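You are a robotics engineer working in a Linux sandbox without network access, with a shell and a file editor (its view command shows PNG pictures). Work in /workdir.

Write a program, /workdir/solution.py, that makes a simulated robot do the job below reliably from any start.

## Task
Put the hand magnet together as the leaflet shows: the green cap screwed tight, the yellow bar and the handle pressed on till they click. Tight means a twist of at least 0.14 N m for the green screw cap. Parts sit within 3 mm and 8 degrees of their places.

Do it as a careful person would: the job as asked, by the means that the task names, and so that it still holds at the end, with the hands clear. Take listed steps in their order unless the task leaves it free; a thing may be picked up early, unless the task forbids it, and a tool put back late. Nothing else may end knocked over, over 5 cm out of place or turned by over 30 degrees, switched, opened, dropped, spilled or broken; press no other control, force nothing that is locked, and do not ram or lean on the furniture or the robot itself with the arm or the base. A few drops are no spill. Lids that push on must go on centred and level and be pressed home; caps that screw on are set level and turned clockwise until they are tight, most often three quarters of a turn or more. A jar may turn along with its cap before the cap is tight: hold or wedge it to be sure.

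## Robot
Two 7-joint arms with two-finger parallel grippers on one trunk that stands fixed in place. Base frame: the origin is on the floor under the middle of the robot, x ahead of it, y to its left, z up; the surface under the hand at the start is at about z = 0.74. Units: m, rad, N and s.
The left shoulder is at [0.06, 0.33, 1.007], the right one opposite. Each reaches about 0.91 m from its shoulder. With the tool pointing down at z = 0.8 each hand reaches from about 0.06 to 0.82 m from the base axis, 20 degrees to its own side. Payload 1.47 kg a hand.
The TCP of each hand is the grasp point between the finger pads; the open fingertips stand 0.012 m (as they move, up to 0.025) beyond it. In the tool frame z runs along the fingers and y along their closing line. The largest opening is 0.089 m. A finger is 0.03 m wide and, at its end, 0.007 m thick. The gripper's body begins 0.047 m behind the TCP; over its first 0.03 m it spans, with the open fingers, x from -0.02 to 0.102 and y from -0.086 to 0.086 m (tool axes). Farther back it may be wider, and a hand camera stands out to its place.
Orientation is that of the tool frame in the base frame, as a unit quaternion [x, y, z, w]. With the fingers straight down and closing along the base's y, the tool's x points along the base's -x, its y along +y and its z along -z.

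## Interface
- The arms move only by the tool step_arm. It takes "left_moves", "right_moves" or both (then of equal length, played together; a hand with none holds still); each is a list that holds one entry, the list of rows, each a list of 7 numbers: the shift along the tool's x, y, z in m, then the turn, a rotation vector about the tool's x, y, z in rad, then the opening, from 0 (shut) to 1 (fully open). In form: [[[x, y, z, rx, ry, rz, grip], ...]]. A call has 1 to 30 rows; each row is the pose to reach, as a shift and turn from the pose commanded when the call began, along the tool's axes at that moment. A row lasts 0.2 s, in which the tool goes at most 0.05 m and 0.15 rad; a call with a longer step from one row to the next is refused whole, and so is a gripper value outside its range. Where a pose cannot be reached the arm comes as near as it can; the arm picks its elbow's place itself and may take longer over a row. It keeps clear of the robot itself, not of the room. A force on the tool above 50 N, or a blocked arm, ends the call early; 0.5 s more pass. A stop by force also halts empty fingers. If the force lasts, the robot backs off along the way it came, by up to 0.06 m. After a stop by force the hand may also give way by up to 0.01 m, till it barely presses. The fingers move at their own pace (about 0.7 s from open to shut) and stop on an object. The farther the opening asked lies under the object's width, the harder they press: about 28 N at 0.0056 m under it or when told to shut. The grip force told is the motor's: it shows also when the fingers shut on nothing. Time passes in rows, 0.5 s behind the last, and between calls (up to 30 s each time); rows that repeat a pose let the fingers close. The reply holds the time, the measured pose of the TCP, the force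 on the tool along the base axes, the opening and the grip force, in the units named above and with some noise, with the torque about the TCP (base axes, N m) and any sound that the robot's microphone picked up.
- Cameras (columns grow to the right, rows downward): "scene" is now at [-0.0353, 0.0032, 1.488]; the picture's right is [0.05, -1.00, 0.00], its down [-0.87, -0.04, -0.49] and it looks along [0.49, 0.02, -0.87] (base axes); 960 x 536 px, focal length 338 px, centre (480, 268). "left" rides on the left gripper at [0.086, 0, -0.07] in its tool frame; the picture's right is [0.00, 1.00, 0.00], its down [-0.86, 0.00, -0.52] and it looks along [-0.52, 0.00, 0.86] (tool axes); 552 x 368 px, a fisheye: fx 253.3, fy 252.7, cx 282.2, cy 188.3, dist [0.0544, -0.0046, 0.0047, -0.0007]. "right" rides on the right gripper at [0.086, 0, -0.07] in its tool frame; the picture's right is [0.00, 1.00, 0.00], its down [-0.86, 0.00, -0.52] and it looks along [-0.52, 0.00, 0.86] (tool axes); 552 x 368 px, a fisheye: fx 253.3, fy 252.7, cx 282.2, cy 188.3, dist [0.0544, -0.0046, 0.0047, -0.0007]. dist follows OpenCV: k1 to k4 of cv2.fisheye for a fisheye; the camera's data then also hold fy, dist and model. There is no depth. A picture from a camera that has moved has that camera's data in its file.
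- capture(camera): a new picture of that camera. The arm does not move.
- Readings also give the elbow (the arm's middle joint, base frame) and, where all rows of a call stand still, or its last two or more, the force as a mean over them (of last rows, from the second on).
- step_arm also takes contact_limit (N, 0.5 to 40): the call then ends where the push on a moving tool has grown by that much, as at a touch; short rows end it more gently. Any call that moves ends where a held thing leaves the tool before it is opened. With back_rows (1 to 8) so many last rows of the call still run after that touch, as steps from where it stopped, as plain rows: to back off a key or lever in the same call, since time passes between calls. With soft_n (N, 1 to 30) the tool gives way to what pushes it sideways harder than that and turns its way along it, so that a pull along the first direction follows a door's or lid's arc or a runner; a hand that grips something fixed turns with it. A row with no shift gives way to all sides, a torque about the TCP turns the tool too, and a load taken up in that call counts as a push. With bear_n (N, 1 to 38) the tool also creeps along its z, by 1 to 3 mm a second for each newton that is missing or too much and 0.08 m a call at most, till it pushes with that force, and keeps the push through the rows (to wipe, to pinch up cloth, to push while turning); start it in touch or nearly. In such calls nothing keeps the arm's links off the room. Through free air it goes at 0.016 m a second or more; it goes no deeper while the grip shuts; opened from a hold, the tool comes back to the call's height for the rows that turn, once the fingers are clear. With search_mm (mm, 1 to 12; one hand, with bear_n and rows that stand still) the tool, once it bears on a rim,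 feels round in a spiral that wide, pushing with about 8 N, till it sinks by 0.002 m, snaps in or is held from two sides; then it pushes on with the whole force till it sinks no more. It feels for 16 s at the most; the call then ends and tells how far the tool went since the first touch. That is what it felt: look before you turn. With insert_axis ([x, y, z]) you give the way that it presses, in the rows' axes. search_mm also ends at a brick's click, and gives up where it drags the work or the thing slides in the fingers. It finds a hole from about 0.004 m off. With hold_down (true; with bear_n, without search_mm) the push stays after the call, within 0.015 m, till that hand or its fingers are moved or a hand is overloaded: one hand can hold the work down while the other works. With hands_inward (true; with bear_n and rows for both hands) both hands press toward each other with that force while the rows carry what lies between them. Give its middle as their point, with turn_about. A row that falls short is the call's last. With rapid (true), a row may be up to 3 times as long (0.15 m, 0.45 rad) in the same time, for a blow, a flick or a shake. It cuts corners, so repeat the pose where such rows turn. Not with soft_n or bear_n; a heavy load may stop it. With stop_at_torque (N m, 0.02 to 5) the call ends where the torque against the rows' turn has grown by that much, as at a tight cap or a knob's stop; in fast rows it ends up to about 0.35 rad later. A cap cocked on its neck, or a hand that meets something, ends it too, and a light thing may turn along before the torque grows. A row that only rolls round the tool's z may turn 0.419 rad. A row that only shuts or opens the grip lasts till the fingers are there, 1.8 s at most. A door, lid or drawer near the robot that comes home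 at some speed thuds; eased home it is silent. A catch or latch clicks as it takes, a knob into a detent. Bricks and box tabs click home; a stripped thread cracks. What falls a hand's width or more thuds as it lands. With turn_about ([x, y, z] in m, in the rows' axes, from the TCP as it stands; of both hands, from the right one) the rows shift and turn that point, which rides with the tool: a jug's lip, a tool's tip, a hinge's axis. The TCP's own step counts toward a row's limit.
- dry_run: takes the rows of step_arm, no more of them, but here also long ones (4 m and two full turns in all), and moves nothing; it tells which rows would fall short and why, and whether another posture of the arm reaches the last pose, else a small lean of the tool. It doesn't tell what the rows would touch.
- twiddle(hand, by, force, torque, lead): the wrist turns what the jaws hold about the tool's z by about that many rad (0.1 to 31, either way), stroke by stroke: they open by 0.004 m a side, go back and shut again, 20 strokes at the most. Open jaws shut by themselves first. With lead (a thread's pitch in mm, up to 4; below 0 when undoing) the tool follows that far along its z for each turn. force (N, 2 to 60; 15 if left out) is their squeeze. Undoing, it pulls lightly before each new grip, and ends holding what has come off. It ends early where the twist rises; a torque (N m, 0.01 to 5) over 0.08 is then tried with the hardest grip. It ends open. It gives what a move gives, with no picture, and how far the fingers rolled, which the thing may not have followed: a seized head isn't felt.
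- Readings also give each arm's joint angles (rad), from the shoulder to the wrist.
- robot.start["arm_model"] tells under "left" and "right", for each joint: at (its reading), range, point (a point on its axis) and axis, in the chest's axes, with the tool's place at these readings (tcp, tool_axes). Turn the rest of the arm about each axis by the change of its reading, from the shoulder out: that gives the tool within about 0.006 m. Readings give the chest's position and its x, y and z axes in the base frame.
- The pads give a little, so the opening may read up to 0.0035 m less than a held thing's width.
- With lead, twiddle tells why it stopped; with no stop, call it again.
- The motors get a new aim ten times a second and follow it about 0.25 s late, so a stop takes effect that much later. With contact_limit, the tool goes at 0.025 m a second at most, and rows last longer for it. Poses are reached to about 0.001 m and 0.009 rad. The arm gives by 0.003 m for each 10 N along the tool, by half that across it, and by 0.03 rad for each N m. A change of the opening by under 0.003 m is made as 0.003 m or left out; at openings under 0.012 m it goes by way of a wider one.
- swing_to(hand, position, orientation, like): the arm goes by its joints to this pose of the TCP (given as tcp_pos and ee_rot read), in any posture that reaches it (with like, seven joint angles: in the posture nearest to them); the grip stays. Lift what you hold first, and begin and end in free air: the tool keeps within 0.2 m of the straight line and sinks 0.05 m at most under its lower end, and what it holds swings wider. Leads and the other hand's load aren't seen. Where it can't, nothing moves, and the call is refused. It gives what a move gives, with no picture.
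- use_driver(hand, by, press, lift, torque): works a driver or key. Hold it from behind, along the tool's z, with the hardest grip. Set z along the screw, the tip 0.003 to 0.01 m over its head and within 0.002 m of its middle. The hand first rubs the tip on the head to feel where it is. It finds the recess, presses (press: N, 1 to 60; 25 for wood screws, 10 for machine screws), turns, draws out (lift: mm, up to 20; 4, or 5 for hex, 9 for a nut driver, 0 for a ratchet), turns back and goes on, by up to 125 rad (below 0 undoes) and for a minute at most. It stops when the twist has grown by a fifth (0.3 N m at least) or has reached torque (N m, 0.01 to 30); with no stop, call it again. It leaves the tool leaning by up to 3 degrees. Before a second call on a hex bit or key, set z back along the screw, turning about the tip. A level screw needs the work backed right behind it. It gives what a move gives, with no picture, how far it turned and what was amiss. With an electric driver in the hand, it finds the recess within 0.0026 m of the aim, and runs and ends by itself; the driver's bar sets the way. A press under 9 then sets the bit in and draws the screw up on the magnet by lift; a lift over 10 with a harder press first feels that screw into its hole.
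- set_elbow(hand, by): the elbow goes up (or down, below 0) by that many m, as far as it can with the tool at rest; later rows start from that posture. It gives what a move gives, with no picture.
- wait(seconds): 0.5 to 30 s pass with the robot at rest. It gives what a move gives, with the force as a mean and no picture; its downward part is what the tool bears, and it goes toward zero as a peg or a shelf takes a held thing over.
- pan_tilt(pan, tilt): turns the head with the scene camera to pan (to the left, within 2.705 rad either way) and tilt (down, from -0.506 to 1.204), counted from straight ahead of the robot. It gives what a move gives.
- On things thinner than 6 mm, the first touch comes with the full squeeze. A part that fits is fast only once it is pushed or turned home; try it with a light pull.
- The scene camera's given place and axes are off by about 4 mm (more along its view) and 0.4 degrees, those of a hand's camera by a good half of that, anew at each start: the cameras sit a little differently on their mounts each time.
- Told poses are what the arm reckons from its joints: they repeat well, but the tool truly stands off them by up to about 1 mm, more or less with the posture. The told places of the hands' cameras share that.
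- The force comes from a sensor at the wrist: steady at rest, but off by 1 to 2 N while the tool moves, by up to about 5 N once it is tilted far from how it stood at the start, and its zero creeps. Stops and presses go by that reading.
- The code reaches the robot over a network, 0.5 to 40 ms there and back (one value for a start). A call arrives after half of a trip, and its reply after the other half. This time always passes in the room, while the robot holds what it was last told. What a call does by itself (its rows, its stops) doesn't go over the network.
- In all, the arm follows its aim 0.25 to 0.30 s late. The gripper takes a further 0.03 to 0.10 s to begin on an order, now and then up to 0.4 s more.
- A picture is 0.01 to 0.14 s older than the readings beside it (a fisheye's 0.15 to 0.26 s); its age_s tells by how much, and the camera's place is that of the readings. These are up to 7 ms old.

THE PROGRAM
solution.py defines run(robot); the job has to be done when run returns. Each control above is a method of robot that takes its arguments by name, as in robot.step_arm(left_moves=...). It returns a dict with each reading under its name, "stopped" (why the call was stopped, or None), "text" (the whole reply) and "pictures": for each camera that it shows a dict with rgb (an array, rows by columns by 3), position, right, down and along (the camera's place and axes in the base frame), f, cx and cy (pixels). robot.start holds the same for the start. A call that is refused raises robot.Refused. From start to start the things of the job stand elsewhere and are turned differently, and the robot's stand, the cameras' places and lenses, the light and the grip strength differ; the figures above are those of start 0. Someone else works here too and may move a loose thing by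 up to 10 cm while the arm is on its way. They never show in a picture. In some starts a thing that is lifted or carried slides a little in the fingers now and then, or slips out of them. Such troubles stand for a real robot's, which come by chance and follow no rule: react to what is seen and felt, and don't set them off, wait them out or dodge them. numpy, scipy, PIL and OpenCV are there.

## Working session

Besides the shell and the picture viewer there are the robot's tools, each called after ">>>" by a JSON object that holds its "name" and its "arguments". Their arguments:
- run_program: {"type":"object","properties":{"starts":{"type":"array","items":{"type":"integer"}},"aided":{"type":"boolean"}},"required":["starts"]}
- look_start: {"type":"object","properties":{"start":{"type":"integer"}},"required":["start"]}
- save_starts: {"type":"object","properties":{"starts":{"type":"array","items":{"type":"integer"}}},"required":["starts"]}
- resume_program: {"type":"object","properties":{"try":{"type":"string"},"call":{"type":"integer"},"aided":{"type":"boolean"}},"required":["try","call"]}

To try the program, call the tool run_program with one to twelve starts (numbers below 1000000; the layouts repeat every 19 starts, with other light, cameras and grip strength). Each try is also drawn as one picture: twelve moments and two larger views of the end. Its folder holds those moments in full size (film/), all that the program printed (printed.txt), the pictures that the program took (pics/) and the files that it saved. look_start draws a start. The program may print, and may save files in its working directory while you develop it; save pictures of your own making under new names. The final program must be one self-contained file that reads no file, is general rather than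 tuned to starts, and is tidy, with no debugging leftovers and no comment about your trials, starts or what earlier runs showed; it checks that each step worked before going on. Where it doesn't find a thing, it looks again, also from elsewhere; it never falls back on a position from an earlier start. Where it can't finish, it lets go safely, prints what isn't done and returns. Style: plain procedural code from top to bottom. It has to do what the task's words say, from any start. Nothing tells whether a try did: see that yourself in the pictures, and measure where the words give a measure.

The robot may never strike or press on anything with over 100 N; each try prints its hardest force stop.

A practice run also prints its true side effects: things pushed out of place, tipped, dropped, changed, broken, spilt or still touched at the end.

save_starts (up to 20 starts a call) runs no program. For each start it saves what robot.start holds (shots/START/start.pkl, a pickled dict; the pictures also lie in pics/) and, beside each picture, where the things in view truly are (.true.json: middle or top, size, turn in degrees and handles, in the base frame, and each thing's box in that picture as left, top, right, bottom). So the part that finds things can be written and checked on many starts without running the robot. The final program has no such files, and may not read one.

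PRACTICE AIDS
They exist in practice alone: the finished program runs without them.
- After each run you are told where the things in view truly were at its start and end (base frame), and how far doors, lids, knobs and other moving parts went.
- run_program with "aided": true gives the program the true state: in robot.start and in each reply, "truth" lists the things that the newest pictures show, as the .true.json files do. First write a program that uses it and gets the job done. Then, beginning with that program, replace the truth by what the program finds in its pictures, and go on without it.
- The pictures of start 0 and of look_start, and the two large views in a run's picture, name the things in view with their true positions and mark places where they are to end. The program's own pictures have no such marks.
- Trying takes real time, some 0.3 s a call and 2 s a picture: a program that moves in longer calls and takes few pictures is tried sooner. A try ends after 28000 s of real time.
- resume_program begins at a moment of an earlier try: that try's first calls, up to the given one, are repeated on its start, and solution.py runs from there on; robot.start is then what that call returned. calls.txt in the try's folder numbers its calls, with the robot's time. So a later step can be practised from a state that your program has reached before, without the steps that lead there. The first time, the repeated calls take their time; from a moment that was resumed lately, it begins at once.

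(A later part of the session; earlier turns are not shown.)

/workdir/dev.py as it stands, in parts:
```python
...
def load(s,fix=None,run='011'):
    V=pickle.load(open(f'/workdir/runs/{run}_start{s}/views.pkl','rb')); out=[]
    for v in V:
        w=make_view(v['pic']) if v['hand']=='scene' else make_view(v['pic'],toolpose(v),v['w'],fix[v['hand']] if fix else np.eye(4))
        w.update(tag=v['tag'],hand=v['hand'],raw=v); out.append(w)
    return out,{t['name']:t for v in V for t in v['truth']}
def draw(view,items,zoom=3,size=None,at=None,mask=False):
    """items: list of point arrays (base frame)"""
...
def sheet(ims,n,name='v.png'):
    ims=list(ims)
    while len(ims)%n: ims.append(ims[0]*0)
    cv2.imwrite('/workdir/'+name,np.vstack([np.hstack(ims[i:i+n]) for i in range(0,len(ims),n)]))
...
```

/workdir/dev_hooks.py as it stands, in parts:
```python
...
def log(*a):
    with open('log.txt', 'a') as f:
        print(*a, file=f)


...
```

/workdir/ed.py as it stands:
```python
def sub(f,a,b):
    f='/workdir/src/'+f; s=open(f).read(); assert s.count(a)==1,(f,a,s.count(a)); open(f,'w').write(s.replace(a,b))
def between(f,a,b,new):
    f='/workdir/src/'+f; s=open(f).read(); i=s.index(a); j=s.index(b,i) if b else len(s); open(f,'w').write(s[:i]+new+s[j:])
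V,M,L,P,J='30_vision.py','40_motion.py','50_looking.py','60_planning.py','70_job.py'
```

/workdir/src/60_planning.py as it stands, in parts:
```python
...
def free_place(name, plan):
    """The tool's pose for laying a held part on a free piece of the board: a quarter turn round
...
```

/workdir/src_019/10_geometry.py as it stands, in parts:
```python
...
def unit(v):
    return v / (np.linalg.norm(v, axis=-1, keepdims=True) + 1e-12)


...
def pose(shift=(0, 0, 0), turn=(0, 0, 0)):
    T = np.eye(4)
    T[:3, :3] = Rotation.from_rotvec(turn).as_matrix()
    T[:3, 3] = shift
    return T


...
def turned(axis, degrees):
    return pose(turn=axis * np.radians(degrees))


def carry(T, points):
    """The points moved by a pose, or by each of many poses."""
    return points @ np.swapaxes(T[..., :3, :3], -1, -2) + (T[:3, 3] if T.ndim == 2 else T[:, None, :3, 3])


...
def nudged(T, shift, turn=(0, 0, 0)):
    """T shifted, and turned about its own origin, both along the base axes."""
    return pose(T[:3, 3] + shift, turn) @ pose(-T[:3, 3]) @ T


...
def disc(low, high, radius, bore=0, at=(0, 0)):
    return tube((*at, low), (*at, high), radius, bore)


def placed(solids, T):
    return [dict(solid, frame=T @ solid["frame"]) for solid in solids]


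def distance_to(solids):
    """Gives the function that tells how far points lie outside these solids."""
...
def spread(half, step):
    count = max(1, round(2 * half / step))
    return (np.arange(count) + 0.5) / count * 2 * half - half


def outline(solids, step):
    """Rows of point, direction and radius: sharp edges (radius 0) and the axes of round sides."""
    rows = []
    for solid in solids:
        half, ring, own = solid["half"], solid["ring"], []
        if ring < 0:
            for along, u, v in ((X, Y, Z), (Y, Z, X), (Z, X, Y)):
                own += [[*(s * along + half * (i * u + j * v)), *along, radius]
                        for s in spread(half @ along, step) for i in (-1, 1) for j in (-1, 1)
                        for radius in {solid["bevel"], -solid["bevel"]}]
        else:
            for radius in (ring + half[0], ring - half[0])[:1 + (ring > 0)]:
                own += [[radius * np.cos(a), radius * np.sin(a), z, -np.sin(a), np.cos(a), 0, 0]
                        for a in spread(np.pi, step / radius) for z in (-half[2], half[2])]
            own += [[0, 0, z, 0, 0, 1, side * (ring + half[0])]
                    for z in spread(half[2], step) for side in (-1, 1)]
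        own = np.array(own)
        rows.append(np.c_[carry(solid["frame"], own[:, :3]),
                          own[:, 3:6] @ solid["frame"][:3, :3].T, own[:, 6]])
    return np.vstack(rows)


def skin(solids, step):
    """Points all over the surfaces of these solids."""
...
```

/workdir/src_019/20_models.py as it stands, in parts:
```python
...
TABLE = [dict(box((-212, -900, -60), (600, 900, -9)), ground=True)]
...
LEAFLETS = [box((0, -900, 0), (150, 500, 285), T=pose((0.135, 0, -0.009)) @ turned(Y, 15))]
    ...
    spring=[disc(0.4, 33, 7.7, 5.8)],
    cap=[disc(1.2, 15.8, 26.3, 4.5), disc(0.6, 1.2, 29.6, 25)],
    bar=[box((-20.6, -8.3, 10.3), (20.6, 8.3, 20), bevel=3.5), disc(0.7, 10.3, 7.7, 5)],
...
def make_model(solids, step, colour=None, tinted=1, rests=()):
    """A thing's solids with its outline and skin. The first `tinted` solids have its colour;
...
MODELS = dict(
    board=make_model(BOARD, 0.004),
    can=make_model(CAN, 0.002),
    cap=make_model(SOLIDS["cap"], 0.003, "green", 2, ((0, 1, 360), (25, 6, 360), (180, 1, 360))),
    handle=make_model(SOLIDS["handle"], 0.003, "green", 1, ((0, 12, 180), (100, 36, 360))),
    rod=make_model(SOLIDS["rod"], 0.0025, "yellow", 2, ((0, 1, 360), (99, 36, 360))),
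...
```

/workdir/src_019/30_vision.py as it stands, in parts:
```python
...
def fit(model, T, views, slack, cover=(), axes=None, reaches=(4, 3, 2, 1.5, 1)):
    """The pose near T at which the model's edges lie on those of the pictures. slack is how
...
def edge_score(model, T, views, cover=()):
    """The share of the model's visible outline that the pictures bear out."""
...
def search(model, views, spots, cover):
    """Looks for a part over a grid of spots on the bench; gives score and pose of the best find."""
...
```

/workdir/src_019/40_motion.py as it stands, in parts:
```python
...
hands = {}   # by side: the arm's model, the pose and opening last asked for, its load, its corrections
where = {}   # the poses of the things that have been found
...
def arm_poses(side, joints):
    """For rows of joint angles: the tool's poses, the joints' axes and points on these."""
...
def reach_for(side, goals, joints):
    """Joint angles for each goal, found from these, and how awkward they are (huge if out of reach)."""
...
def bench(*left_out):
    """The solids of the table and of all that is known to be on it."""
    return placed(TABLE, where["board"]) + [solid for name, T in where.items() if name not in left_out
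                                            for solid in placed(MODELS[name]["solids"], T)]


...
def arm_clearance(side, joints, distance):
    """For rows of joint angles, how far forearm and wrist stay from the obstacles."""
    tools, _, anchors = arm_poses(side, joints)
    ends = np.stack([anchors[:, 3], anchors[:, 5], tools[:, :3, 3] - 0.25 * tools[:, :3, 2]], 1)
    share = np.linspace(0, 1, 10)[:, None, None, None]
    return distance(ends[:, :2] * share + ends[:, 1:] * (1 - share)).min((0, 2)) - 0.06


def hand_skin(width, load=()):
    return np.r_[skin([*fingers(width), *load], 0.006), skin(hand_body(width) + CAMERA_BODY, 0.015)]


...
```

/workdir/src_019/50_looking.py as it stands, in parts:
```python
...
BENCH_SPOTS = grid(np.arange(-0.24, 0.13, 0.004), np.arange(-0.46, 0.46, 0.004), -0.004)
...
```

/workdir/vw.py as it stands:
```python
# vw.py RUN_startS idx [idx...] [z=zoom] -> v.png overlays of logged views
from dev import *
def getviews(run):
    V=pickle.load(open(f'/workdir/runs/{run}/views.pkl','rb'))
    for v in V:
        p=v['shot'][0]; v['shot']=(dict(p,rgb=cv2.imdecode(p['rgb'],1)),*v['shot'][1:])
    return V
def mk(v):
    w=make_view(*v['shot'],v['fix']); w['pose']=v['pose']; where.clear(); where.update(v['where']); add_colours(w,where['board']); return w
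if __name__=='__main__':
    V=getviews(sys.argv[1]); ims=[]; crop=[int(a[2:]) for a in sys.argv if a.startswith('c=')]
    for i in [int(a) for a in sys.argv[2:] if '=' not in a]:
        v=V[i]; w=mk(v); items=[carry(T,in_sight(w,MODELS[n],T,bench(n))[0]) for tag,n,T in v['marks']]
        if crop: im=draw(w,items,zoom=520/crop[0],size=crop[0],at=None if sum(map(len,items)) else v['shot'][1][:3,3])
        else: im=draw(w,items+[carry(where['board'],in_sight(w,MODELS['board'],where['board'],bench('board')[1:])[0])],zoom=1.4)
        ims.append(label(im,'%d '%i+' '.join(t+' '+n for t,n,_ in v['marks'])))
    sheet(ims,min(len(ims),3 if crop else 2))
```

```bash
cd /workdir && export OMP_NUM_THREADS=1 && cat > t28.py <<'EOF'
from vw import *
import re
out={}
for s in (48,49,51,53,54,50,52):
    V=pickle.load(open(f'runs/020_start{s}/views.pkl','rb')); L=open(f'runs/020_start{s}/log.txt').read().split('\n')
    cur=None; keep=[]; n=0
    for l in L:
        if l.startswith('  view'): cur=int(l.split()[1])
        m=re.match(r'(search|there) ([\d.]+) cap \[(.*?)\].*ERR \[(.*?)\] true tilt (\d+)',l)
        if m and int(m[5])>150:
            c=(np.array(m[3].split(),float)-np.array(m[4].split(),float))/1e3
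            idx=list(range(cur-3,cur+1)) if m[1]=='search' else [cur]
            keep.append((m[1],c,int(m[5]),[V[i] for i in idx]))
    # keep only the first 24 entries
    out[s]=keep[:24]; print(s,len(keep),[(k[0][0],k[2]) for k in out[s]])
pickle.dump(out,open('upcap.pkl','wb'))
EOF
python t28.py; cat > t29.py <<'EOF'
from vw import *
U=pickle.load(open('upcap.pkl','rb')); ims=[]
def dec(v): p=v['shot'][0]; return dict(v,shot=(dict(p,rgb=cv2.imdecode(p['rgb'],1)),*v['shot'][1:]))
for s in (48,49,51,53):
    e=U[s]; vs=[(e[0][1],v) for v in e[0][3][:2]]+[(k[1],k[3][0]) for k in e if k[0]=='there'][:3]
    for c,v in (vs*2)[:5]:
        w=mk(dec(v)); d=np.linalg.norm(w['pose'][:3,3]-c); size=int(253*0.085/d); im=draw(w,[],zoom=300/size,size=size,at=c); ims.append(cv2.resize(im,(300,300)))
sheet(ims,5)
EOF
python t29.py
```

```text
48 185 [('s', 169), ('s', 169), ('s', 169), ('s', 169), ('s', 169), ('s', 169), ('s', 169), ('s', 169), ('s', 169), ('s', 169), ('t', 169), ('s', 169), ('s', 169), ('s', 169), ('s', 169), ('s', 169), ('s', 169), ('s', 169), ('s', 169), ('s', 169), ('s', 169), ('s', 169), ('s', 169), ('t', 169)]
49 194 [('s', 180), ('s', 180), ('s', 180), ('s', 180), ('s', 180), ('s', 180), ('s', 180), ('s', 180), ('s', 180), ('t', 180), ('s', 180), ('s', 180), ('s', 180), ('s', 180), ('s', 180), ('s', 180), ('s', 180), ('s', 180), ('s', 180), ('t', 180), ('s', 180), ('s', 180), ('s', 180), ('s', 180)]
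51 189 [('s', 180), ('s', 180), ('s', 180), ('s', 180), ('s', 180), ('s', 180), ('s', 180), ('s', 180), ('s', 180), ('t', 180), ('s', 180), ('s', 180), ('s', 180), ('s', 180), ('s', 180), ('s', 180), ('s', 180), ('s', 180), ('s', 180), ('t', 180), ('s', 180), ('s', 180), ('s', 180), ('s', 180)]
53 183 [('s', 180), ('s', 180), ('s', 180), ('s', 180), ('s', 180), ('s', 180), ('s', 180), ('s', 180), ('s', 180), ('t', 180), ('s', 180), ('s', 180), ('s', 180), ('s', 180), ('s', 180), ('s', 180), ('s', 180), ('s', 180), ('s', 180), ('t', 180), ('s', 180), ('s', 180), ('s', 180), ('s', 180)]
54 238 [('s', 180), ('s', 180), ('s', 180), ('s', 180), ('s', 180), ('s', 180), ('s', 180), ('s', 180), ('s', 180), ('s', 180), ('s', 180), ('s', 180), ('t', 180), ('s', 180), ('s', 180), ('s', 180), ('s', 180), ('s', 180), ('s', 180), ('s', 180), ('s', 180), ('s', 180), ('s', 180), ('s', 180)]Traceback (most recent call last):
  File "/workdir/t28.py", line 5, in <module>
    V=pickle.load(open(f'runs/020_start{s}/views.pkl','rb')); L=open(f'runs/020_start{s}/log.txt').read().split('\n')
                  ~~~~^^^^^^^^^^^^^^^^^^^^^^^^^^^^^^^^^^^^^
FileNotFoundError: [Errno 2] No such file or directory: 'runs/020_start50/views.pkl'
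Traceback (most recent call last):
  File "/workdir/t29.py", line 2, in <module>
    U=pickle.load(open('upcap.pkl','rb')); ims=[]
                  ~~~~^^^^^^^^^^^^^^^^^^
FileNotFoundError: [Errno 2] No such file or directory: 'upcap.pkl'
```

View /workdir/v.png

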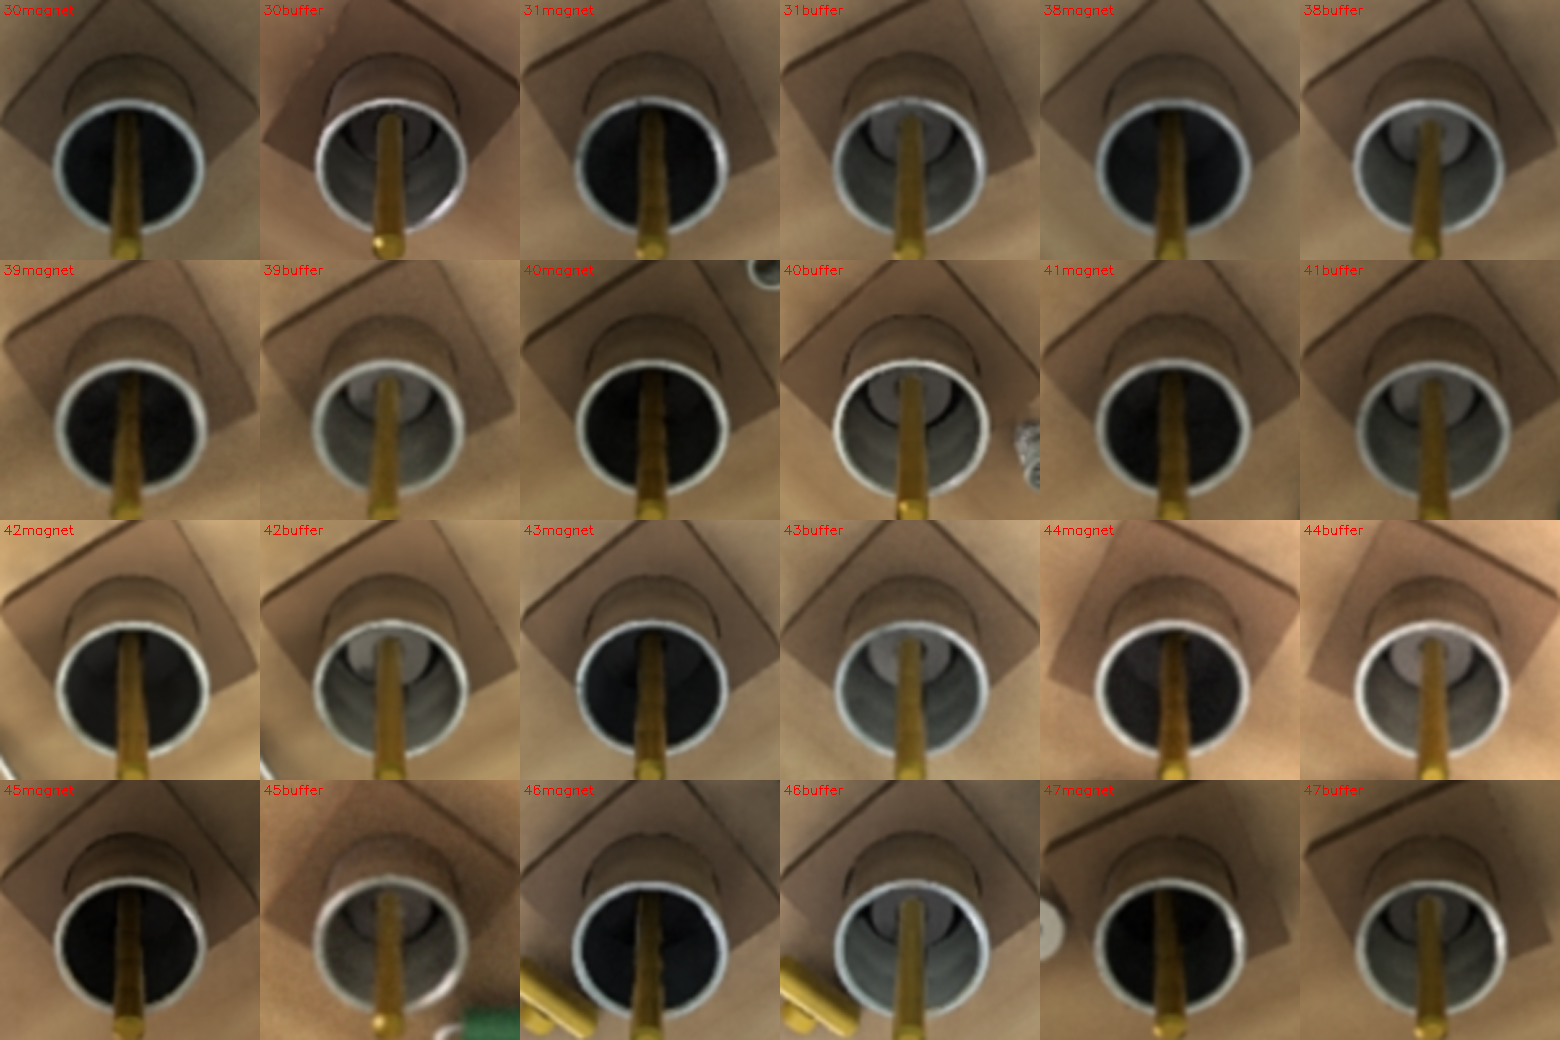

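```bash
cd /workdir && grep -B12 -A4 "was blocked" runs/020_start55/log.txt | cut -c1-290 | head -30; echo ......; grep -B12 -A3 "passed its limit" runs/020_start55/log.txt | grep -v "^  view" | cut -c1-290 | head -30; echo ......; grep -B10 -A3 "passed its limit" runs/020_start56/log.txt | grep -v "^  view" | cut -c1-290 | head -30
```

```text
there 0.72 cap [ 302.2 -174.1  757.3] tilt 0.1 yaw -90.8 ERR [ 2.2 -0.1  0.3] true tilt 0 yaw 138.0
    #220 384s step_arm right {'contact_limit': 4} [ 301.4 -173.   777.2] F [0.5, 0.4, 0.2] T [-0.04, 0.05, 0.01] w 0.0691 0.1   
  view 39 right drift [2.05 0.39 1.07] [-0.04  0.13  0.11] board 0.52 n 79
there 0.62 cap [ 302.5 -173.   758.3] tilt 0.3 yaw -90.8 ERR [2.5 1.  1.3] true tilt 0 yaw 138.0
    #223 386s step_arm right  [ 301.4 -173.   777.4] F [0.5, 0.3, 0.2] T [-0.02, 0.05, 0.01] w 0.0691 0.1   
    #224 388s step_arm right  [ 301.4 -172.5  778.1] F [0.0, 0.4, 3.1] T [-0.1, 0.02, 0.01] w 0.0528 27.1   
    #225 392s step_arm right  [ 300.8 -173.   915.5] F [0.3, 0.3, -0.3] T [-0.05, 0.05, 0.01] w 0.0528 28.1   
    #226 393s swing_to right  [469.9 -41.2 969.3] F [-0.6, -0.1, -0.1] T [0.0, -0.07, -0.03] w 0.0528 27.4   [ 0.5 -0.1  0.1  2.2  0.   0.7  0. ]
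    #227 395s swing_to right  [488.8  74.4 932. ] F [-0.1, -0.6, -0.4] T [0.06, -0.05, 0.0] w 0.0528 27.7   [ 0.7  0.2  0.   2.3 -0.  -0.   0. ]
    #228 396s swing_to right  [436.5 146.7 926.6] F [-0.8, -1.5, -0.5] T [0.12, -0.09, 0.03] w 0.0528 27.7   [ 0.8  0.4  0.1  2.4  0.  -0.8 -0. ]
REFUSED swing right [0.34 0.15 0.94] [ 0.95  0.62  0.1   2.48  0.   -1.49 -0.06] [ 0.83  0.39  0.09  2.4   0.02 -0.76 -0.04] Refused: it found no way there; nothing moved
    #229 398s step_arm right  [338.4 148.4 943.3] F [-0.9, -2.2, -0.8] T [0.08, -0.08, 0.06] w 0.0528 27.5   
    #230 399s step_arm right  [339.1 147.3 855.3] F [-1.0, -2.1, -1.0] T [0.1, -0.08, 0.02] w 0.0528 27.7  stopped in row 4 (right hand): the arm was blocked (forearm on something outside); the commanded pose is now t 
    #231 401s step_arm right  [340.  145.9 942.9] F [-0.8, -2.6, -1.1] T [0.12, -0.1, 0.08] w 0.0528 27.9   
    #232 402s swing_to right  [436.4 145.  926. ] F [-0.7, -1.4, -0.4] T [0.09, -0.09, 0.03] w 0.0528 28.0   [ 0.8  0.4  0.1  2.4  0.  -0.8 -0. ]
    #233 404s swing_to right  [488.2  73.9 932.1] F [-0.7, -0.5, -0.1] T [0.03, -0.09, -0.02] w 0.0528 27.9   [ 0.7  0.2  0.   2.3  0.  -0.   0. ]
    #234 406s swing_to right  [468.9 -41.6 968.9] F [-0.4, 0.1, 0.1] T [-0.03, -0.05, -0.02] w 0.0528 27.7   [ 0.7 -0.1 -0.   2.2  0.   0.7  0. ]
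......
    #594 1065s step_arm right  [425.2 -20.8 930.4] F [-0.6, -0.7, 0.5] T [0.08, -0.13, 0.0] w 0.0752 0.1   
    #595 1067s swing_to right  [436.9 -38.1 912.2] F [-0.5, -0.9, 0.4] T [0.07, -0.1, -0.06] w 0.0752 0.1   [0.4 0.2 0.1 2.1 0.6 1.1 1.1]
    #596 1068s step_arm right  [437.6 -37.6 816.7] F [-0.3, -1.0, 0.6] T [0.07, -0.1, -0.07] w 0.0752 0.0   
there 0.53 cap [423.2 -17.8 755.1] tilt 179.9 yaw -129.0 ERR [-0.8  2.2 -1.9] true tilt 180 yaw 113.0
    #599 1073s step_arm right {'contact_limit': 4} [421.1 -17.1 777.1] F [-0.2, -1.0, 0.4] T [0.08, -0.07, -0.05] w 0.0752 0.0   
there 0.55 cap [422.4 -17.8 756.2] tilt 179.4 yaw -129.0 ERR [-1.6  2.2 -0.8] true tilt 180 yaw 113.0
    #602 1075s step_arm right  [421.3 -17.3 777.3] F [-0.1, -0.9, 0.4] T [0.08, -0.06, -0.04] w 0.0752 0.0   
    #603 1077s step_arm right  [421.3 -17.3 777.4] F [-0.3, -1.0, 0.5] T [0.08, -0.08, -0.04] w 0.0589 27.7   
    #604 1081s step_arm right  [421.1 -17.4 918.5] F [-0.2, -0.9, -0.1] T [0.09, -0.05, -0.05] w 0.0589 28.0   
    #605 1082s swing_to right  [359.6 -40.6 867.3] F [-0.1, -1.0, 0.1] T [0.06, -0.06, -0.07] w 0.0589 27.7   [0.2 0.2 0.3 2.2 0.7 1.1 0.5]
    #606 1084s swing_to right  [319.1  25.8 817.3] F [-1.1, -2.7, -4.0] T [0.45, 0.1, -0.22] w 0.0584 27.4  stopped (right hand): the force on the tool passed its limit at 88 N (the readings are from after the stop); t [-0.2  0.5  0.6  2.4  1.5  1.   1. ]
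    #607 1086s step_arm right  [318.9  27.7 964.7] F [-0.5, -2.0, -0.6] T [0.1, -0.04, -0.15] w 0.0584 27.2   
    #608 1088s swing_to right  [421.3 -17.  918. ] F [-0.3, -0.8, 0.1] T [0.08, -0.06, -0.05] w 0.0584 27.2   [0.5 0.1 0.  2.1 0.6 1.1 1.1]
    #609 1089s step_arm right  [421.8 -17.5 801.8] F [-0.2, -0.7, 0.3] T [0.05, -0.08, -0.04] w 0.0584 26.9   
......
there 0.52 cap [496.6 304.6 755.8] tilt 179.9 yaw -46.1 ERR [ 1.6  0.6 -1.2] true tilt 180 yaw 136.0
    #1068 1903s step_arm right {'contact_limit': 4} [498.  305.4 778.3] F [-0.6, 0.2, 0.2] T [-0.05, -0.08, -0.06] w 0.0749 0.0   
there 0.47 cap [497.6 304.4 756.8] tilt 179.6 yaw -46.1 ERR [ 2.6  0.4 -0.2] true tilt 180 yaw 136.0
    #1071 1906s step_arm right  [497.8 305.4 778.4] F [-0.6, 0.2, 0.3] T [-0.06, -0.07, -0.07] w 0.0749 0.0   
    #1072 1908s step_arm right  [497.9 305.5 778.7] F [-0.8, 0.3, 0.1] T [-0.06, -0.1, -0.08] w 0.0588 28.1   
    #1073 1912s step_arm right  [ 497.7  305.1 1038.6] F [-0.9, 0.1, -0.3] T [-0.03, -0.14, -0.06] w 0.0588 27.2   
    #1074 1914s swing_to right  [427.1 196.3 960. ] F [-0.6, 1.2, 1.4] T [-0.24, -0.12, 0.03] w 0.0588 27.6   [ 0.7  0.6  0.1  1.3  0.6  1.3 -2.4]
    #1075 1916s swing_to right  [ 417.8  150.3 1064.1] F [-0.8, 1.8, 3.7] T [-0.53, -0.21, 0.0] w 0.0588 27.8   [ 0.4  0.4  0.1  1.8  1.5  1.5 -2.2]
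    #1076 1918s step_arm right  [424.3 157.9 874.9] F [-0.7, 1.4, 6.0] T [-0.69, -0.31, -0.02] w 0.0588 28.2  stopped in row 8 (right hand): the force on the tool passed its limit at 65 N (the readings are from after the 
    #1077 1920s step_arm right  [ 424.5  155.6 1005.1] F [-1.0, 1.3, 3.5] T [-0.53, -0.2, -0.06] w 0.0588 27.7   
    #1078 1922s swing_to right  [408.1 133.1 965.2] F [-0.9, 1.9, 2.4] T [-0.39, -0.22, 0.05] w 0.0588 28.1   [ 0.6  0.4  0.1  1.7  0.9  1.3 -2. ]
    #1079 1923s swing_to right  [455.  102.1 972.9] F [-0.8, 1.2, 0.8] T [-0.21, -0.11, 0.0] w 0.0588 28.3   [ 0.6  0.4  0.1  1.6  0.4  1.2 -1.7]
```

```bash
cd /workdir && export OMP_NUM_THREADS=1 && ls runs/020_start50 | head; cat runs/020_start50/printed.txt | tail -5; tail -3 runs/020_start50/log.txt | cut -c1-200; tail -2 runs/020_start50/calls.txt | cut -c1-200; grep -h "^END" runs/020_start*/log.txt; grep -H "^LOST" runs/01[5-9]_start*/log.txt runs/020*/log.txt | cut -c1-100; sed -i 's/(48,49,51,53,54,50,52)/(48,49,51,53,54,52,55,56)/; s/print(s,len(keep).*/print(s,len(keep))/' t28.py; python t28.py && python t29.py
```

```text
calls.txt
film
film.png
log.txt
pics
printed.txt
solution.py
state_buffer.pkl
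state_cap.pkl
state_magnet.pkl
  view 558 left drift [0.32 0.78 0.65] [ 0.09 -0.07  0.03] board 0.74 n 596
  view 559 left drift [0.25 0.76 0.05] [0.05 0.17 0.11] board 0.76 n 375
  view 560 left drift [-0.26  0.29  0.2 ] [ 0.11  0.   -0.01] board 0.77 n 558
2139 3849.1 s wait
2140 3849.1 s capture
END real 1267s ['rod', 'magnet', 'buffer', 'spring', 'cap', 'bar', 'handle']
END real 4410s ['rod', 'magnet', 'buffer', 'spring']
END real 4709s ['rod', 'magnet', 'buffer', 'spring']
END real 4568s ['rod', 'magnet', 'buffer', 'spring']
END real 5517s ['rod', 'magnet', 'buffer', 'spring']
END real 4198s ['rod', 'magnet', 'buffer', 'spring']
END real 5985s ['rod', 'magnet', 'buffer', 'spring']
END real 4058s ['rod', 'magnet', 'buffer', 'spring']
END real 4568s ['rod', 'magnet', 'buffer', 'spring']
runs/018_start32/log.txt:LOST magnet [0.46 0.28 0.88]
runs/018_start34/log.txt:LOST rod [0.59 0.15 0.96]
runs/018_start36/log.txt:LOST handle [ 0.39 -0.07  0.91]
runs/019_start30/log.txt:LOST magnet [0.45 0.13 0.89]
runs/019_start40/log.txt:LOST magnet [0.4  0.32 0.91]
runs/019_start46/log.txt:LOST rod [ 0.35 -0.02  0.95]
runs/020_start39/log.txt:LOST handle [ 0.49 -0.03  0.87]
runs/020_start52/log.txt:LOST rod [0.53 0.38 0.95]
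48 185
49 194
51 189
53 183
54 238
52 220
55 36
56 183
```

View /workdir/v.png

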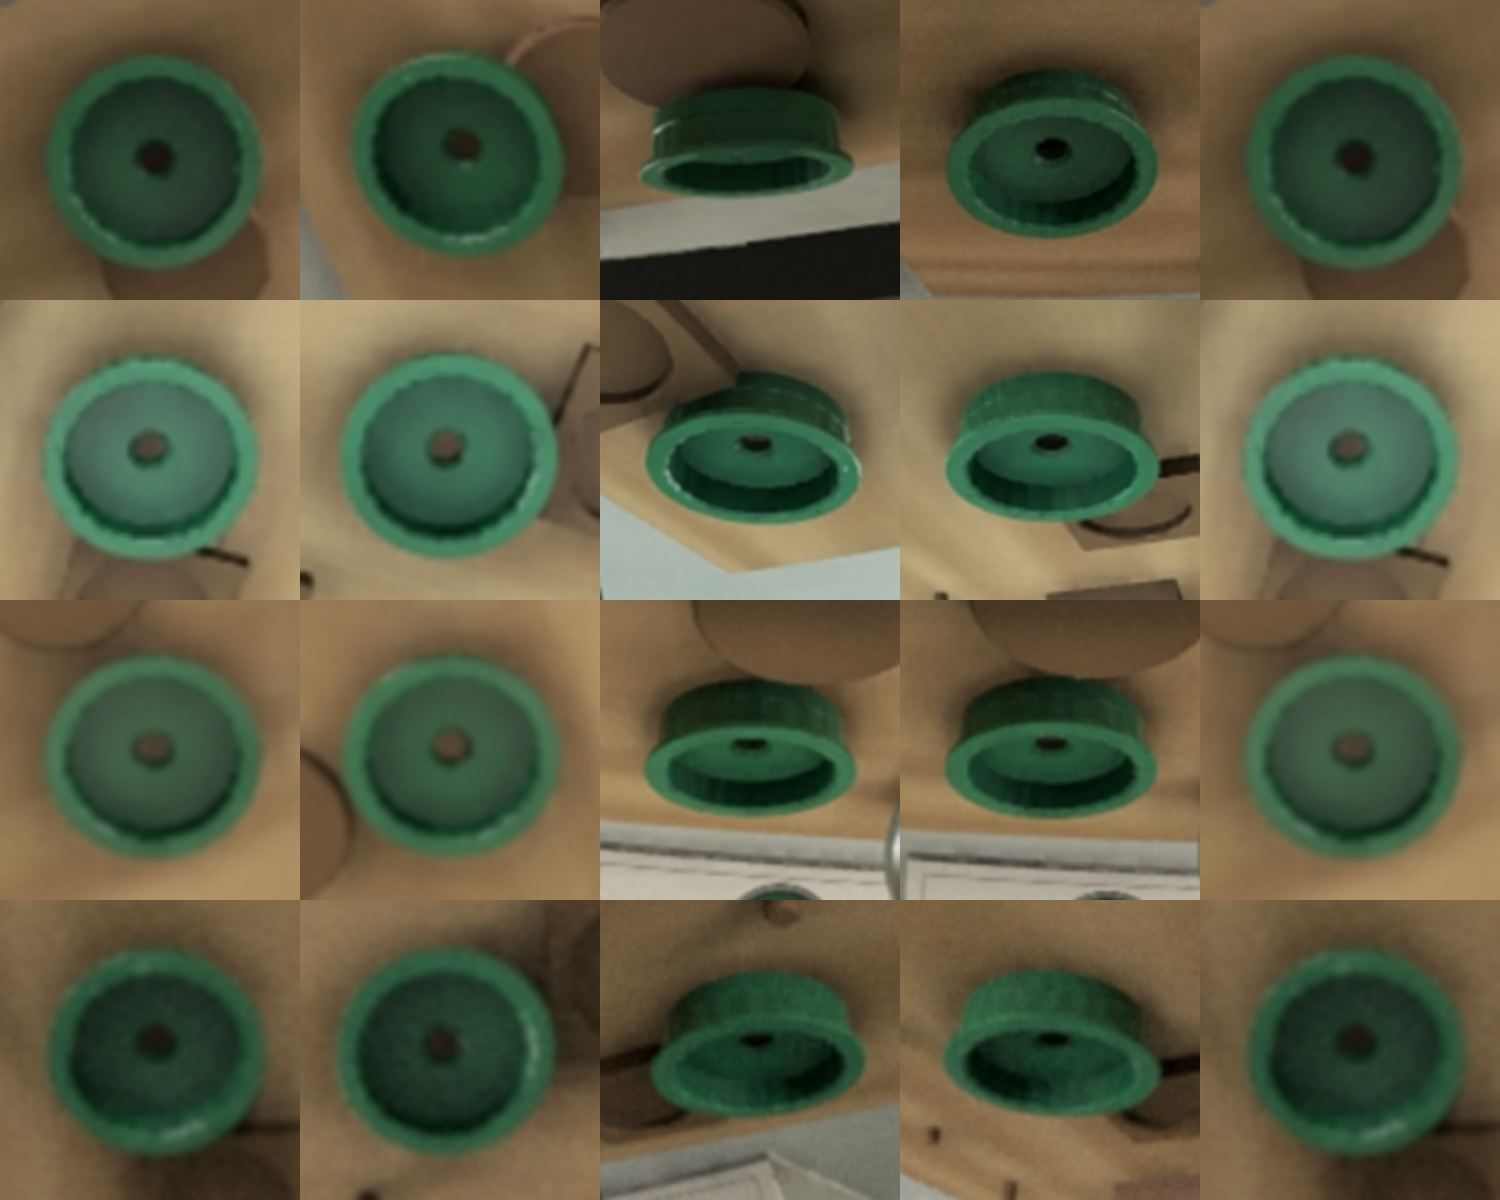

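```bash
cd /workdir && export OMP_NUM_THREADS=1
cat > e1.py <<'EOF'
from ed import *
sub('10_geometry.py','''    return np.vstack(rows)


def skin''','''    rows = np.vstack(rows)
    across = unit(np.cross(rows[:, 3:6], (0.3, 0.5, 0.8)))
    inside = np.mean([distance_to(solids)(rows[:, :3] + 0.00025 * (np.cos(a) * across + np.sin(a) * np.cross(rows[:, 3:6], across))) < 0
                      for a in spread(np.pi, 0.4)], 0)
    return rows[(rows[:, 6] != 0) | (abs(inside - 0.5) > 0.13)]


def skin''')
sub('10_geometry.py','''"""Rows of point, direction and radius: sharp edges (radius 0) and the axes of round sides."""''','''"""Rows of point, direction and radius: sharp edges (radius 0) and the axes of round sides.
    Seams where two solids meet flush are left out."""''')
EOF
python - <<'EOF'
from dev import *
print({n:len(m['edges']) for n,m in MODELS.items()})
EOF
python e1.py
cat > t30.py <<'EOF'
from vw import *
print({n:len(m['edges']) for n,m in MODELS.items()})
U=pickle.load(open('upcap.pkl','rb'))
def dec(v): p=v['shot'][0]; return dict(v,shot=(dict(p,rgb=cv2.imdecode(p['rgb'],1)),*v['shot'][1:]))
sets=[]
for s in (49,51,53,52,56):
    e=U[s]; vs=[mk(dec(v)) for v in e[0][3]]+[mk(dec(k[3][0])) for k in e if k[0]=='there' and np.linalg.norm(k[1]-e[0][1])<.002][:2]
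    sets.append((e[0][1],vs))
for ri in (22.6,23.3,24):
  for fz in (11.5,12.3,13.1,14):
    m=make_model([disc(fz,15.8,26.3,4.5),disc(1.2,fz,26.3,ri),disc(0.6,1.2,29.6,ri)],0.003,'green',3)
    sc=[];dz=[]
    for c,vs in sets:
        T=fit(m,pose(c)@turned(X,180)@pose(-0.008*Z),vs,(.003,)*3+(.03,)*3); sc.append(edge_score(m,T,vs)); dz.append((carry(T,.008*Z)-c)[2]*1e3)
    print(ri,fz,np.array(sc),'%.3f'%np.mean(sc),np.array(dz))
EOF
python t30.py
```

```text
{'board': 1244, 'can': 336, 'cap': 368, 'handle': 488, 'rod': 212, 'bar': 366, 'magnet': 162, 'buffer': 124, 'spring': 156}
{'board': 1244, 'can': 336, 'cap': 368, 'handle': 474, 'rod': 212, 'bar': 362, 'magnet': 162, 'buffer': 124, 'spring': 156}
22.6 11.5 [0.59 0.59 0.56 0.6  0.56] 0.578 [1.03 0.87 0.53 0.91 0.92]
22.6 12.3 [0.57 0.58 0.55 0.58 0.55] 0.567 [1.   0.86 0.55 0.86 0.91]
22.6 13.1 [0.56 0.57 0.55 0.58 0.54] 0.558 [0.94 0.85 0.54 0.82 0.85]
22.6 14 [0.56 0.56 0.54 0.57 0.53] 0.554 [0.9  0.83 0.51 0.77 0.82]
23.3 11.5 [0.63 0.62 0.58 0.63 0.59] 0.611 [0.95 0.75 0.57 0.74 0.77]
23.3 12.3 [0.61 0.61 0.57 0.62 0.58] 0.601 [0.97 0.73 0.59 0.72 0.76]
23.3 13.1 [0.6  0.61 0.57 0.62 0.57] 0.592 [0.9  0.71 0.57 0.71 0.71]
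23.3 14 [0.6  0.6  0.56 0.61 0.57] 0.588 [0.85 0.71 0.55 0.73 0.69]
24 11.5 [0.63 0.61 0.57 0.64 0.59] 0.605 [0.97 0.73 0.6  0.59 0.69]
24 12.3 [0.62 0.6  0.56 0.63 0.58] 0.597 [1.06 0.7  0.66 0.57 0.73]
24 13.1 [0.6  0.6  0.55 0.63 0.57] 0.592 [1.01 0.6  0.63 0.53 0.66]
24 14 [0.6  0.6  0.55 0.63 0.57] 0.590 [0.93 0.6  0.6  0.56 0.59]
```

```bash
cd /workdir && export OMP_NUM_THREADS=1 && cat > t31.py <<'EOF'
from dev import *
import re
for s,call,path,tcp in ((55,230,[[0.95,0.62,0.1,2.48,0,-1.49,-0.06]],-.088),(55,606,[[0.2,0.2,0.3,2.2,0.7,1.1,0.5],[-0.2,0.5,0.6,2.4,1.5,1.,1.]],0),(56,1076,[[0.4,0.4,0.1,1.8,1.5,1.5,-2.2]],-.19)):
    st=pickle.load(open(f'runs/020_start{s}/state_cap.pkl','rb')); hands.update(st['hands'])
    L=open(f'runs/020_start{s}/log.txt').read().split('#%d '%call)[0]; i=int(re.findall(r'  view (\d+)',L)[-1])
    V=pickle.load(open(f'runs/020_start{s}/views.pkl','rb')); where.clear(); where.update(V[i]['where']); cap=where.pop('cap'); tool_=V[i]['shot'][1]
    J=np.array(path,float)
    if tcp: J=reach_for('right',np.array([nudged(arm_poses('right',J)[0][0],tcp*Z)]),J)[0]
    T,_,anch=arm_poses('right',J); print(s,call,'tool',T[-1][:3,3],T[-1][:3,2],'x',T[-1][:3,0],'elbow',anch[-1,3],'wrist',anch[-1,5], 'board',where['board'][:2,3])
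    for nm,sol in [('table',placed(TABLE,where['board'])),('leaf',placed(LEAFLETS,where['board']))]+[(n,placed(MODELS[n]['solids'],where[n])) for n in where]:
        d=distance_to(sol); a,h=arm_clearance('right',J,d)[-1],d(carry(T[-1],hand_skin(.059))).min()
        if min(a,h)<.03: print('    ',nm,'arm %.3f hand %.3f'%(a,h))
    plan=dict(side='right',taken=tool_,grasp=np.linalg.inv(cap)@tool_,opening=.075)
    if call==230: upside=upside_down; upside_down=lambda T:True
    real=room_and_ease
    def room_and_ease(*a):
        r=real(*a); print('   best merit',r[1].max(),(r[1]>-50).sum(),'of',len(r[1])); return r
    print('   ',free_place('cap',plan)[:3,3]); room_and_ease=real
    if call==230: upside_down=upside
EOF
python t31.py
```

```text
55 230 tool [0.34 0.15 0.85] [ 0.51  0.86 -0.08] x [0.04 0.07 1.  ] elbow [ 0.22 -0.11  1.14] wrist [ 0.21 -0.06  0.79] board [0.41 0.08]
     table arm -0.011 hand 0.054
    [ 0.38 -0.03  0.78]
55 606 tool [0.36 0.02 0.81] [-0.21  0.93 -0.28] x [-0.55 -0.36 -0.76] elbow [ 0.24 -0.34  1.24] wrist [ 0.38 -0.2   0.95] board [0.41 0.08]
     table arm 0.086 hand 0.001
     board arm 0.077 hand -0.004
     handle arm 0.025 hand 0.027
    [ 0.43 -0.02  0.81]
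56 1076 tool [0.43 0.14 0.87] [-0.46  0.89 -0.06] x [-0.03  0.05  1.  ] elbow [ 0.29 -0.24  1.18] wrist [ 0.5  -0.1   0.95] board [0.41 0.08]
     leaf arm -0.027 hand 0.017
     can arm 0.126 hand 0.008
     rod arm 0.133 hand 0.003
     spring arm 0.140 hand 0.023
    [0.42 0.15 0.81]
```

```bash
cd /workdir && export OMP_NUM_THREADS=1 && sed -i 's/for ri in (22.6,23.3,24)/for ri in (23.5,)/; s/for fz in (11.5,12.3,13.1,14)/for fz in (7,8,9,10,11)/' t30.py && python t30.py | tail -5; cat shape.py | head -40
```

```text
23.5 7 [0.59 0.57 0.56 0.6  0.55] 0.574 [ 0.83 -0.22  0.53  0.12  0.6 ]
23.5 8 [0.6  0.59 0.56 0.62 0.56] 0.586 [ 0.73  0.47  0.5  -0.11  0.38]
23.5 9 [0.61 0.61 0.57 0.63 0.58] 0.601 [0.62 0.45 0.41 0.33 0.31]
23.5 10 [0.63 0.62 0.58 0.64 0.6 ] 0.612 [0.7  0.62 0.44 0.55 0.51]
23.5 11 [0.63 0.62 0.58 0.64 0.59] 0.613 [0.89 0.73 0.54 0.66 0.71]
from dev import *
def refine_shape(solids,obs,step,iters=4,reach=1.0,slack=(0.01,)*3+(0.2,)*3,names=None):
    """obs: list of (views, T, cover). Each observation has its own free pose; gives the change of each solid's bounds."""
    solids=[dict(s) for s in solids]; K=len(solids)
    for it in range(iters):
        H=np.eye(6*K)*(1/0.004**2); g=np.zeros(6*K)
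        m=dict(solids=solids,edges=outline(solids,step)); per=[outline([s],step) for s in solids]
        for o in obs:
            views,T,cover=o
            T=o[1]=fit(m,T,views,reaches=(2,1.5,1) if it==0 else (1,),cover=cover,slack=slack)
            A=[];Bm=[];bb=[]
            for v in views:
                for k,s in enumerate(solids):
                    p,a=in_sight(v,dict(solids=solids,edges=per[k]),T,cover)
                    if not len(p): continue
                    E,b=edge_equations(v,carry(T,p),a@T[:3,:3].T,reach)
                    F=T@s['frame']; gl=E[:,:3]@F[:3,:3]; q=carry(np.linalg.inv(s['frame']),p)
                    J=np.zeros((len(p),6*K)); h=s['half']
                    if s['ring']<0:
                        for i in range(3):
                            J[:,6*k+2*i]=gl[:,i]*(q[:,i]<-h[i]+1e-6); J[:,6*k+2*i+1]=gl[:,i]*(q[:,i]>h[i]-1e-6)
                    else:
                        r=np.hypot(q[:,0],q[:,1]); gr=(gl[:,:2]*q[:,:2]).sum(1)/r; out=r>s['ring']
                        J[:,6*k]=gl[:,0];J[:,6*k+1]=gl[:,1];J[:,6*k+2]=gr*out;J[:,6*k+3]=gr*~out
                        J[:,6*k+4]=gl[:,2]*(q[:,2]<-h[2]+1e-6);J[:,6*k+5]=gl[:,2]*(q[:,2]>h[2]-1e-6)
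                    A.append(E@about(T));Bm.append(J);bb.append(b)
            if not A: continue
            A=np.vstack(A);J=np.vstack(Bm);b=np.concatenate(bb)
            Ai=np.linalg.inv(A.T@A+np.diag(1/np.square(slack))); C=J.T@A
            H+=J.T@J-C@Ai@C.T; g+=J.T@b-C@Ai@A.T@b
        for i in FROZEN: H[i,i]+=1e14
        d=np.clip(np.linalg.solve(H+np.eye(6*K)*2e6,g),-4e-4,4e-4).reshape(K,6); sd=np.sqrt(np.diag(np.linalg.inv(H))).reshape(K,6)
        for s,e in zip(solids,d):
            if s['ring']<0:
                s['frame']=s['frame']@pose((e[0::2]+e[1::2])/2); s['half']=s['half']+(e[1::2]-e[0::2])/2
            else:
                ro=s['ring']+s['half'][0]+e[2]; ri=s['ring']-s['half'][0]+e[3] if s['ring']>0 else 0
                s['frame']=s['frame']@pose([e[0],e[1],(e[4]+e[5])/2]); s['ring']=(ro+ri)/2 if ri else 0.
                s['half']=np.array([ro-s['ring'],1,s['half'][2]+(e[5]-e[4])/2])
    for s,e in zip(solids,sd):
```

```bash
cd /workdir && export OMP_NUM_THREADS=1 && cat > e1.py <<'EOF'
from ed import *
sub('20_models.py','cap=[disc(1.2, 15.8, 26.3, 4.5), disc(0.6, 1.2, 29.6, 25)],','cap=[disc(10.5, 15.8, 26.3, 4.5), disc(1.2, 10.5, 26.3, 23.5), disc(0.6, 1.2, 29.6, 23.5)],')
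sub('20_models.py','0.003, "green", 2, ((0, 1, 360), (25, 6, 360), (180, 1, 360))','0.003, "green", 3, ((0, 1, 360), (25, 6, 360), (180, 1, 360))')
EOF
grep -n "cap=" src/*.py | head; python e1.py
cat > t32.py <<'EOF'
from vw import *
U=pickle.load(open('upcap.pkl','rb'))
def dec(v): p=v['shot'][0]; return dict(v,shot=(dict(p,rgb=cv2.imdecode(p['rgb'],1)),*v['shot'][1:]))
for s in U:
    e=U[s]; out=[]
    for k in [k for k in e if k[0]=='search'][:4]:
        vs=[mk(dec(v)) for v in k[3]]; where.pop('cap',None)
        sc,T=search(MODELS['cap'],vs,carry(where['board'],BENCH_SPOTS),bench())
        out.append('d%.2f %.2f t%.0f/%d e%.1f |'%(np.linalg.norm((k[3][0]['shot'][1][:3,3]-k[1])[:2]),sc,np.degrees(np.arccos(T[2,2])),k[2],np.linalg.norm(carry(T,.008*Z)-k[1])*1e3))
    print(s,*out,flush=True)
EOF
timeout 550 python t32.py
```

```text
src/20_models.py:20:    cap=[disc(1.2, 15.8, 26.3, 4.5), disc(0.6, 1.2, 29.6, 25)],
src/20_models.py:75:    cap=make_model(SOLIDS["cap"], 0.003, "green", 2, ((0, 1, 360), (25, 6, 360), (180, 1, 360))),
src/60_planning.py:12:    cap=[(pose(Z * 0.0095), 0.0527, ALL_ROUND), (pose(Z * 0.001), 0.059, ALL_ROUND)],
src/60_planning.py:22:                                cap=(178, 110, 67, 56, 54), bar=(132, 110, 105.5, 97, 101),
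src/60_planning.py:24:TIPPING = dict(bar=72, cap=135)  # degrees by which a part that lies upside down must be tipped
48 d0.01 0.65 t168/169 e2.4 | d0.35 0.72 t168/169 e3.4 | d0.00 0.65 t168/169 e2.4 | d0.05 0.63 t168/169 e2.4 |
49 d0.02 0.63 t179/180 e1.0 | d0.10 0.66 t179/180 e1.2 | d0.35 0.76 t179/180 e2.1 | d0.25 0.70 t179/180 e1.1 |
51 d0.00 0.61 t179/180 e0.5 | d0.36 0.46 t7/180 e8.6 | d0.10 0.63 t179/180 e0.4 | d0.25 0.72 t179/180 e0.8 |
53 d0.02 0.60 t178/180 e2.1 | d0.10 0.61 t179/180 e2.3 | d0.35 0.69 t179/180 e2.8 | d0.00 0.60 t178/180 e2.1 |
54 d0.01 0.48 t13/180 e3.8 | d0.34 0.75 t179/180 e2.1 | d0.01 0.47 t15/180 e3.8 | d0.04 0.50 t15/180 e3.2 |
52 d0.03 0.64 t179/180 e1.8 | d0.39 0.54 t3/180 e4.8 | d0.13 0.68 t179/180 e1.1 | d0.28 0.79 t179/180 e1.9 |
55 d0.02 0.63 t179/180 e1.8 | d0.26 0.69 t179/180 e2.1 | d0.00 0.63 t179/180 e1.9 | d0.08 0.63 t179/180 e1.9 |
56 d0.03 0.62 t178/180 e1.2 | d0.13 0.65 t179/180 e1.3 | d0.39 0.66 t179/180 e4.5 | d0.02 0.62 t179/180 e1.4 |
```

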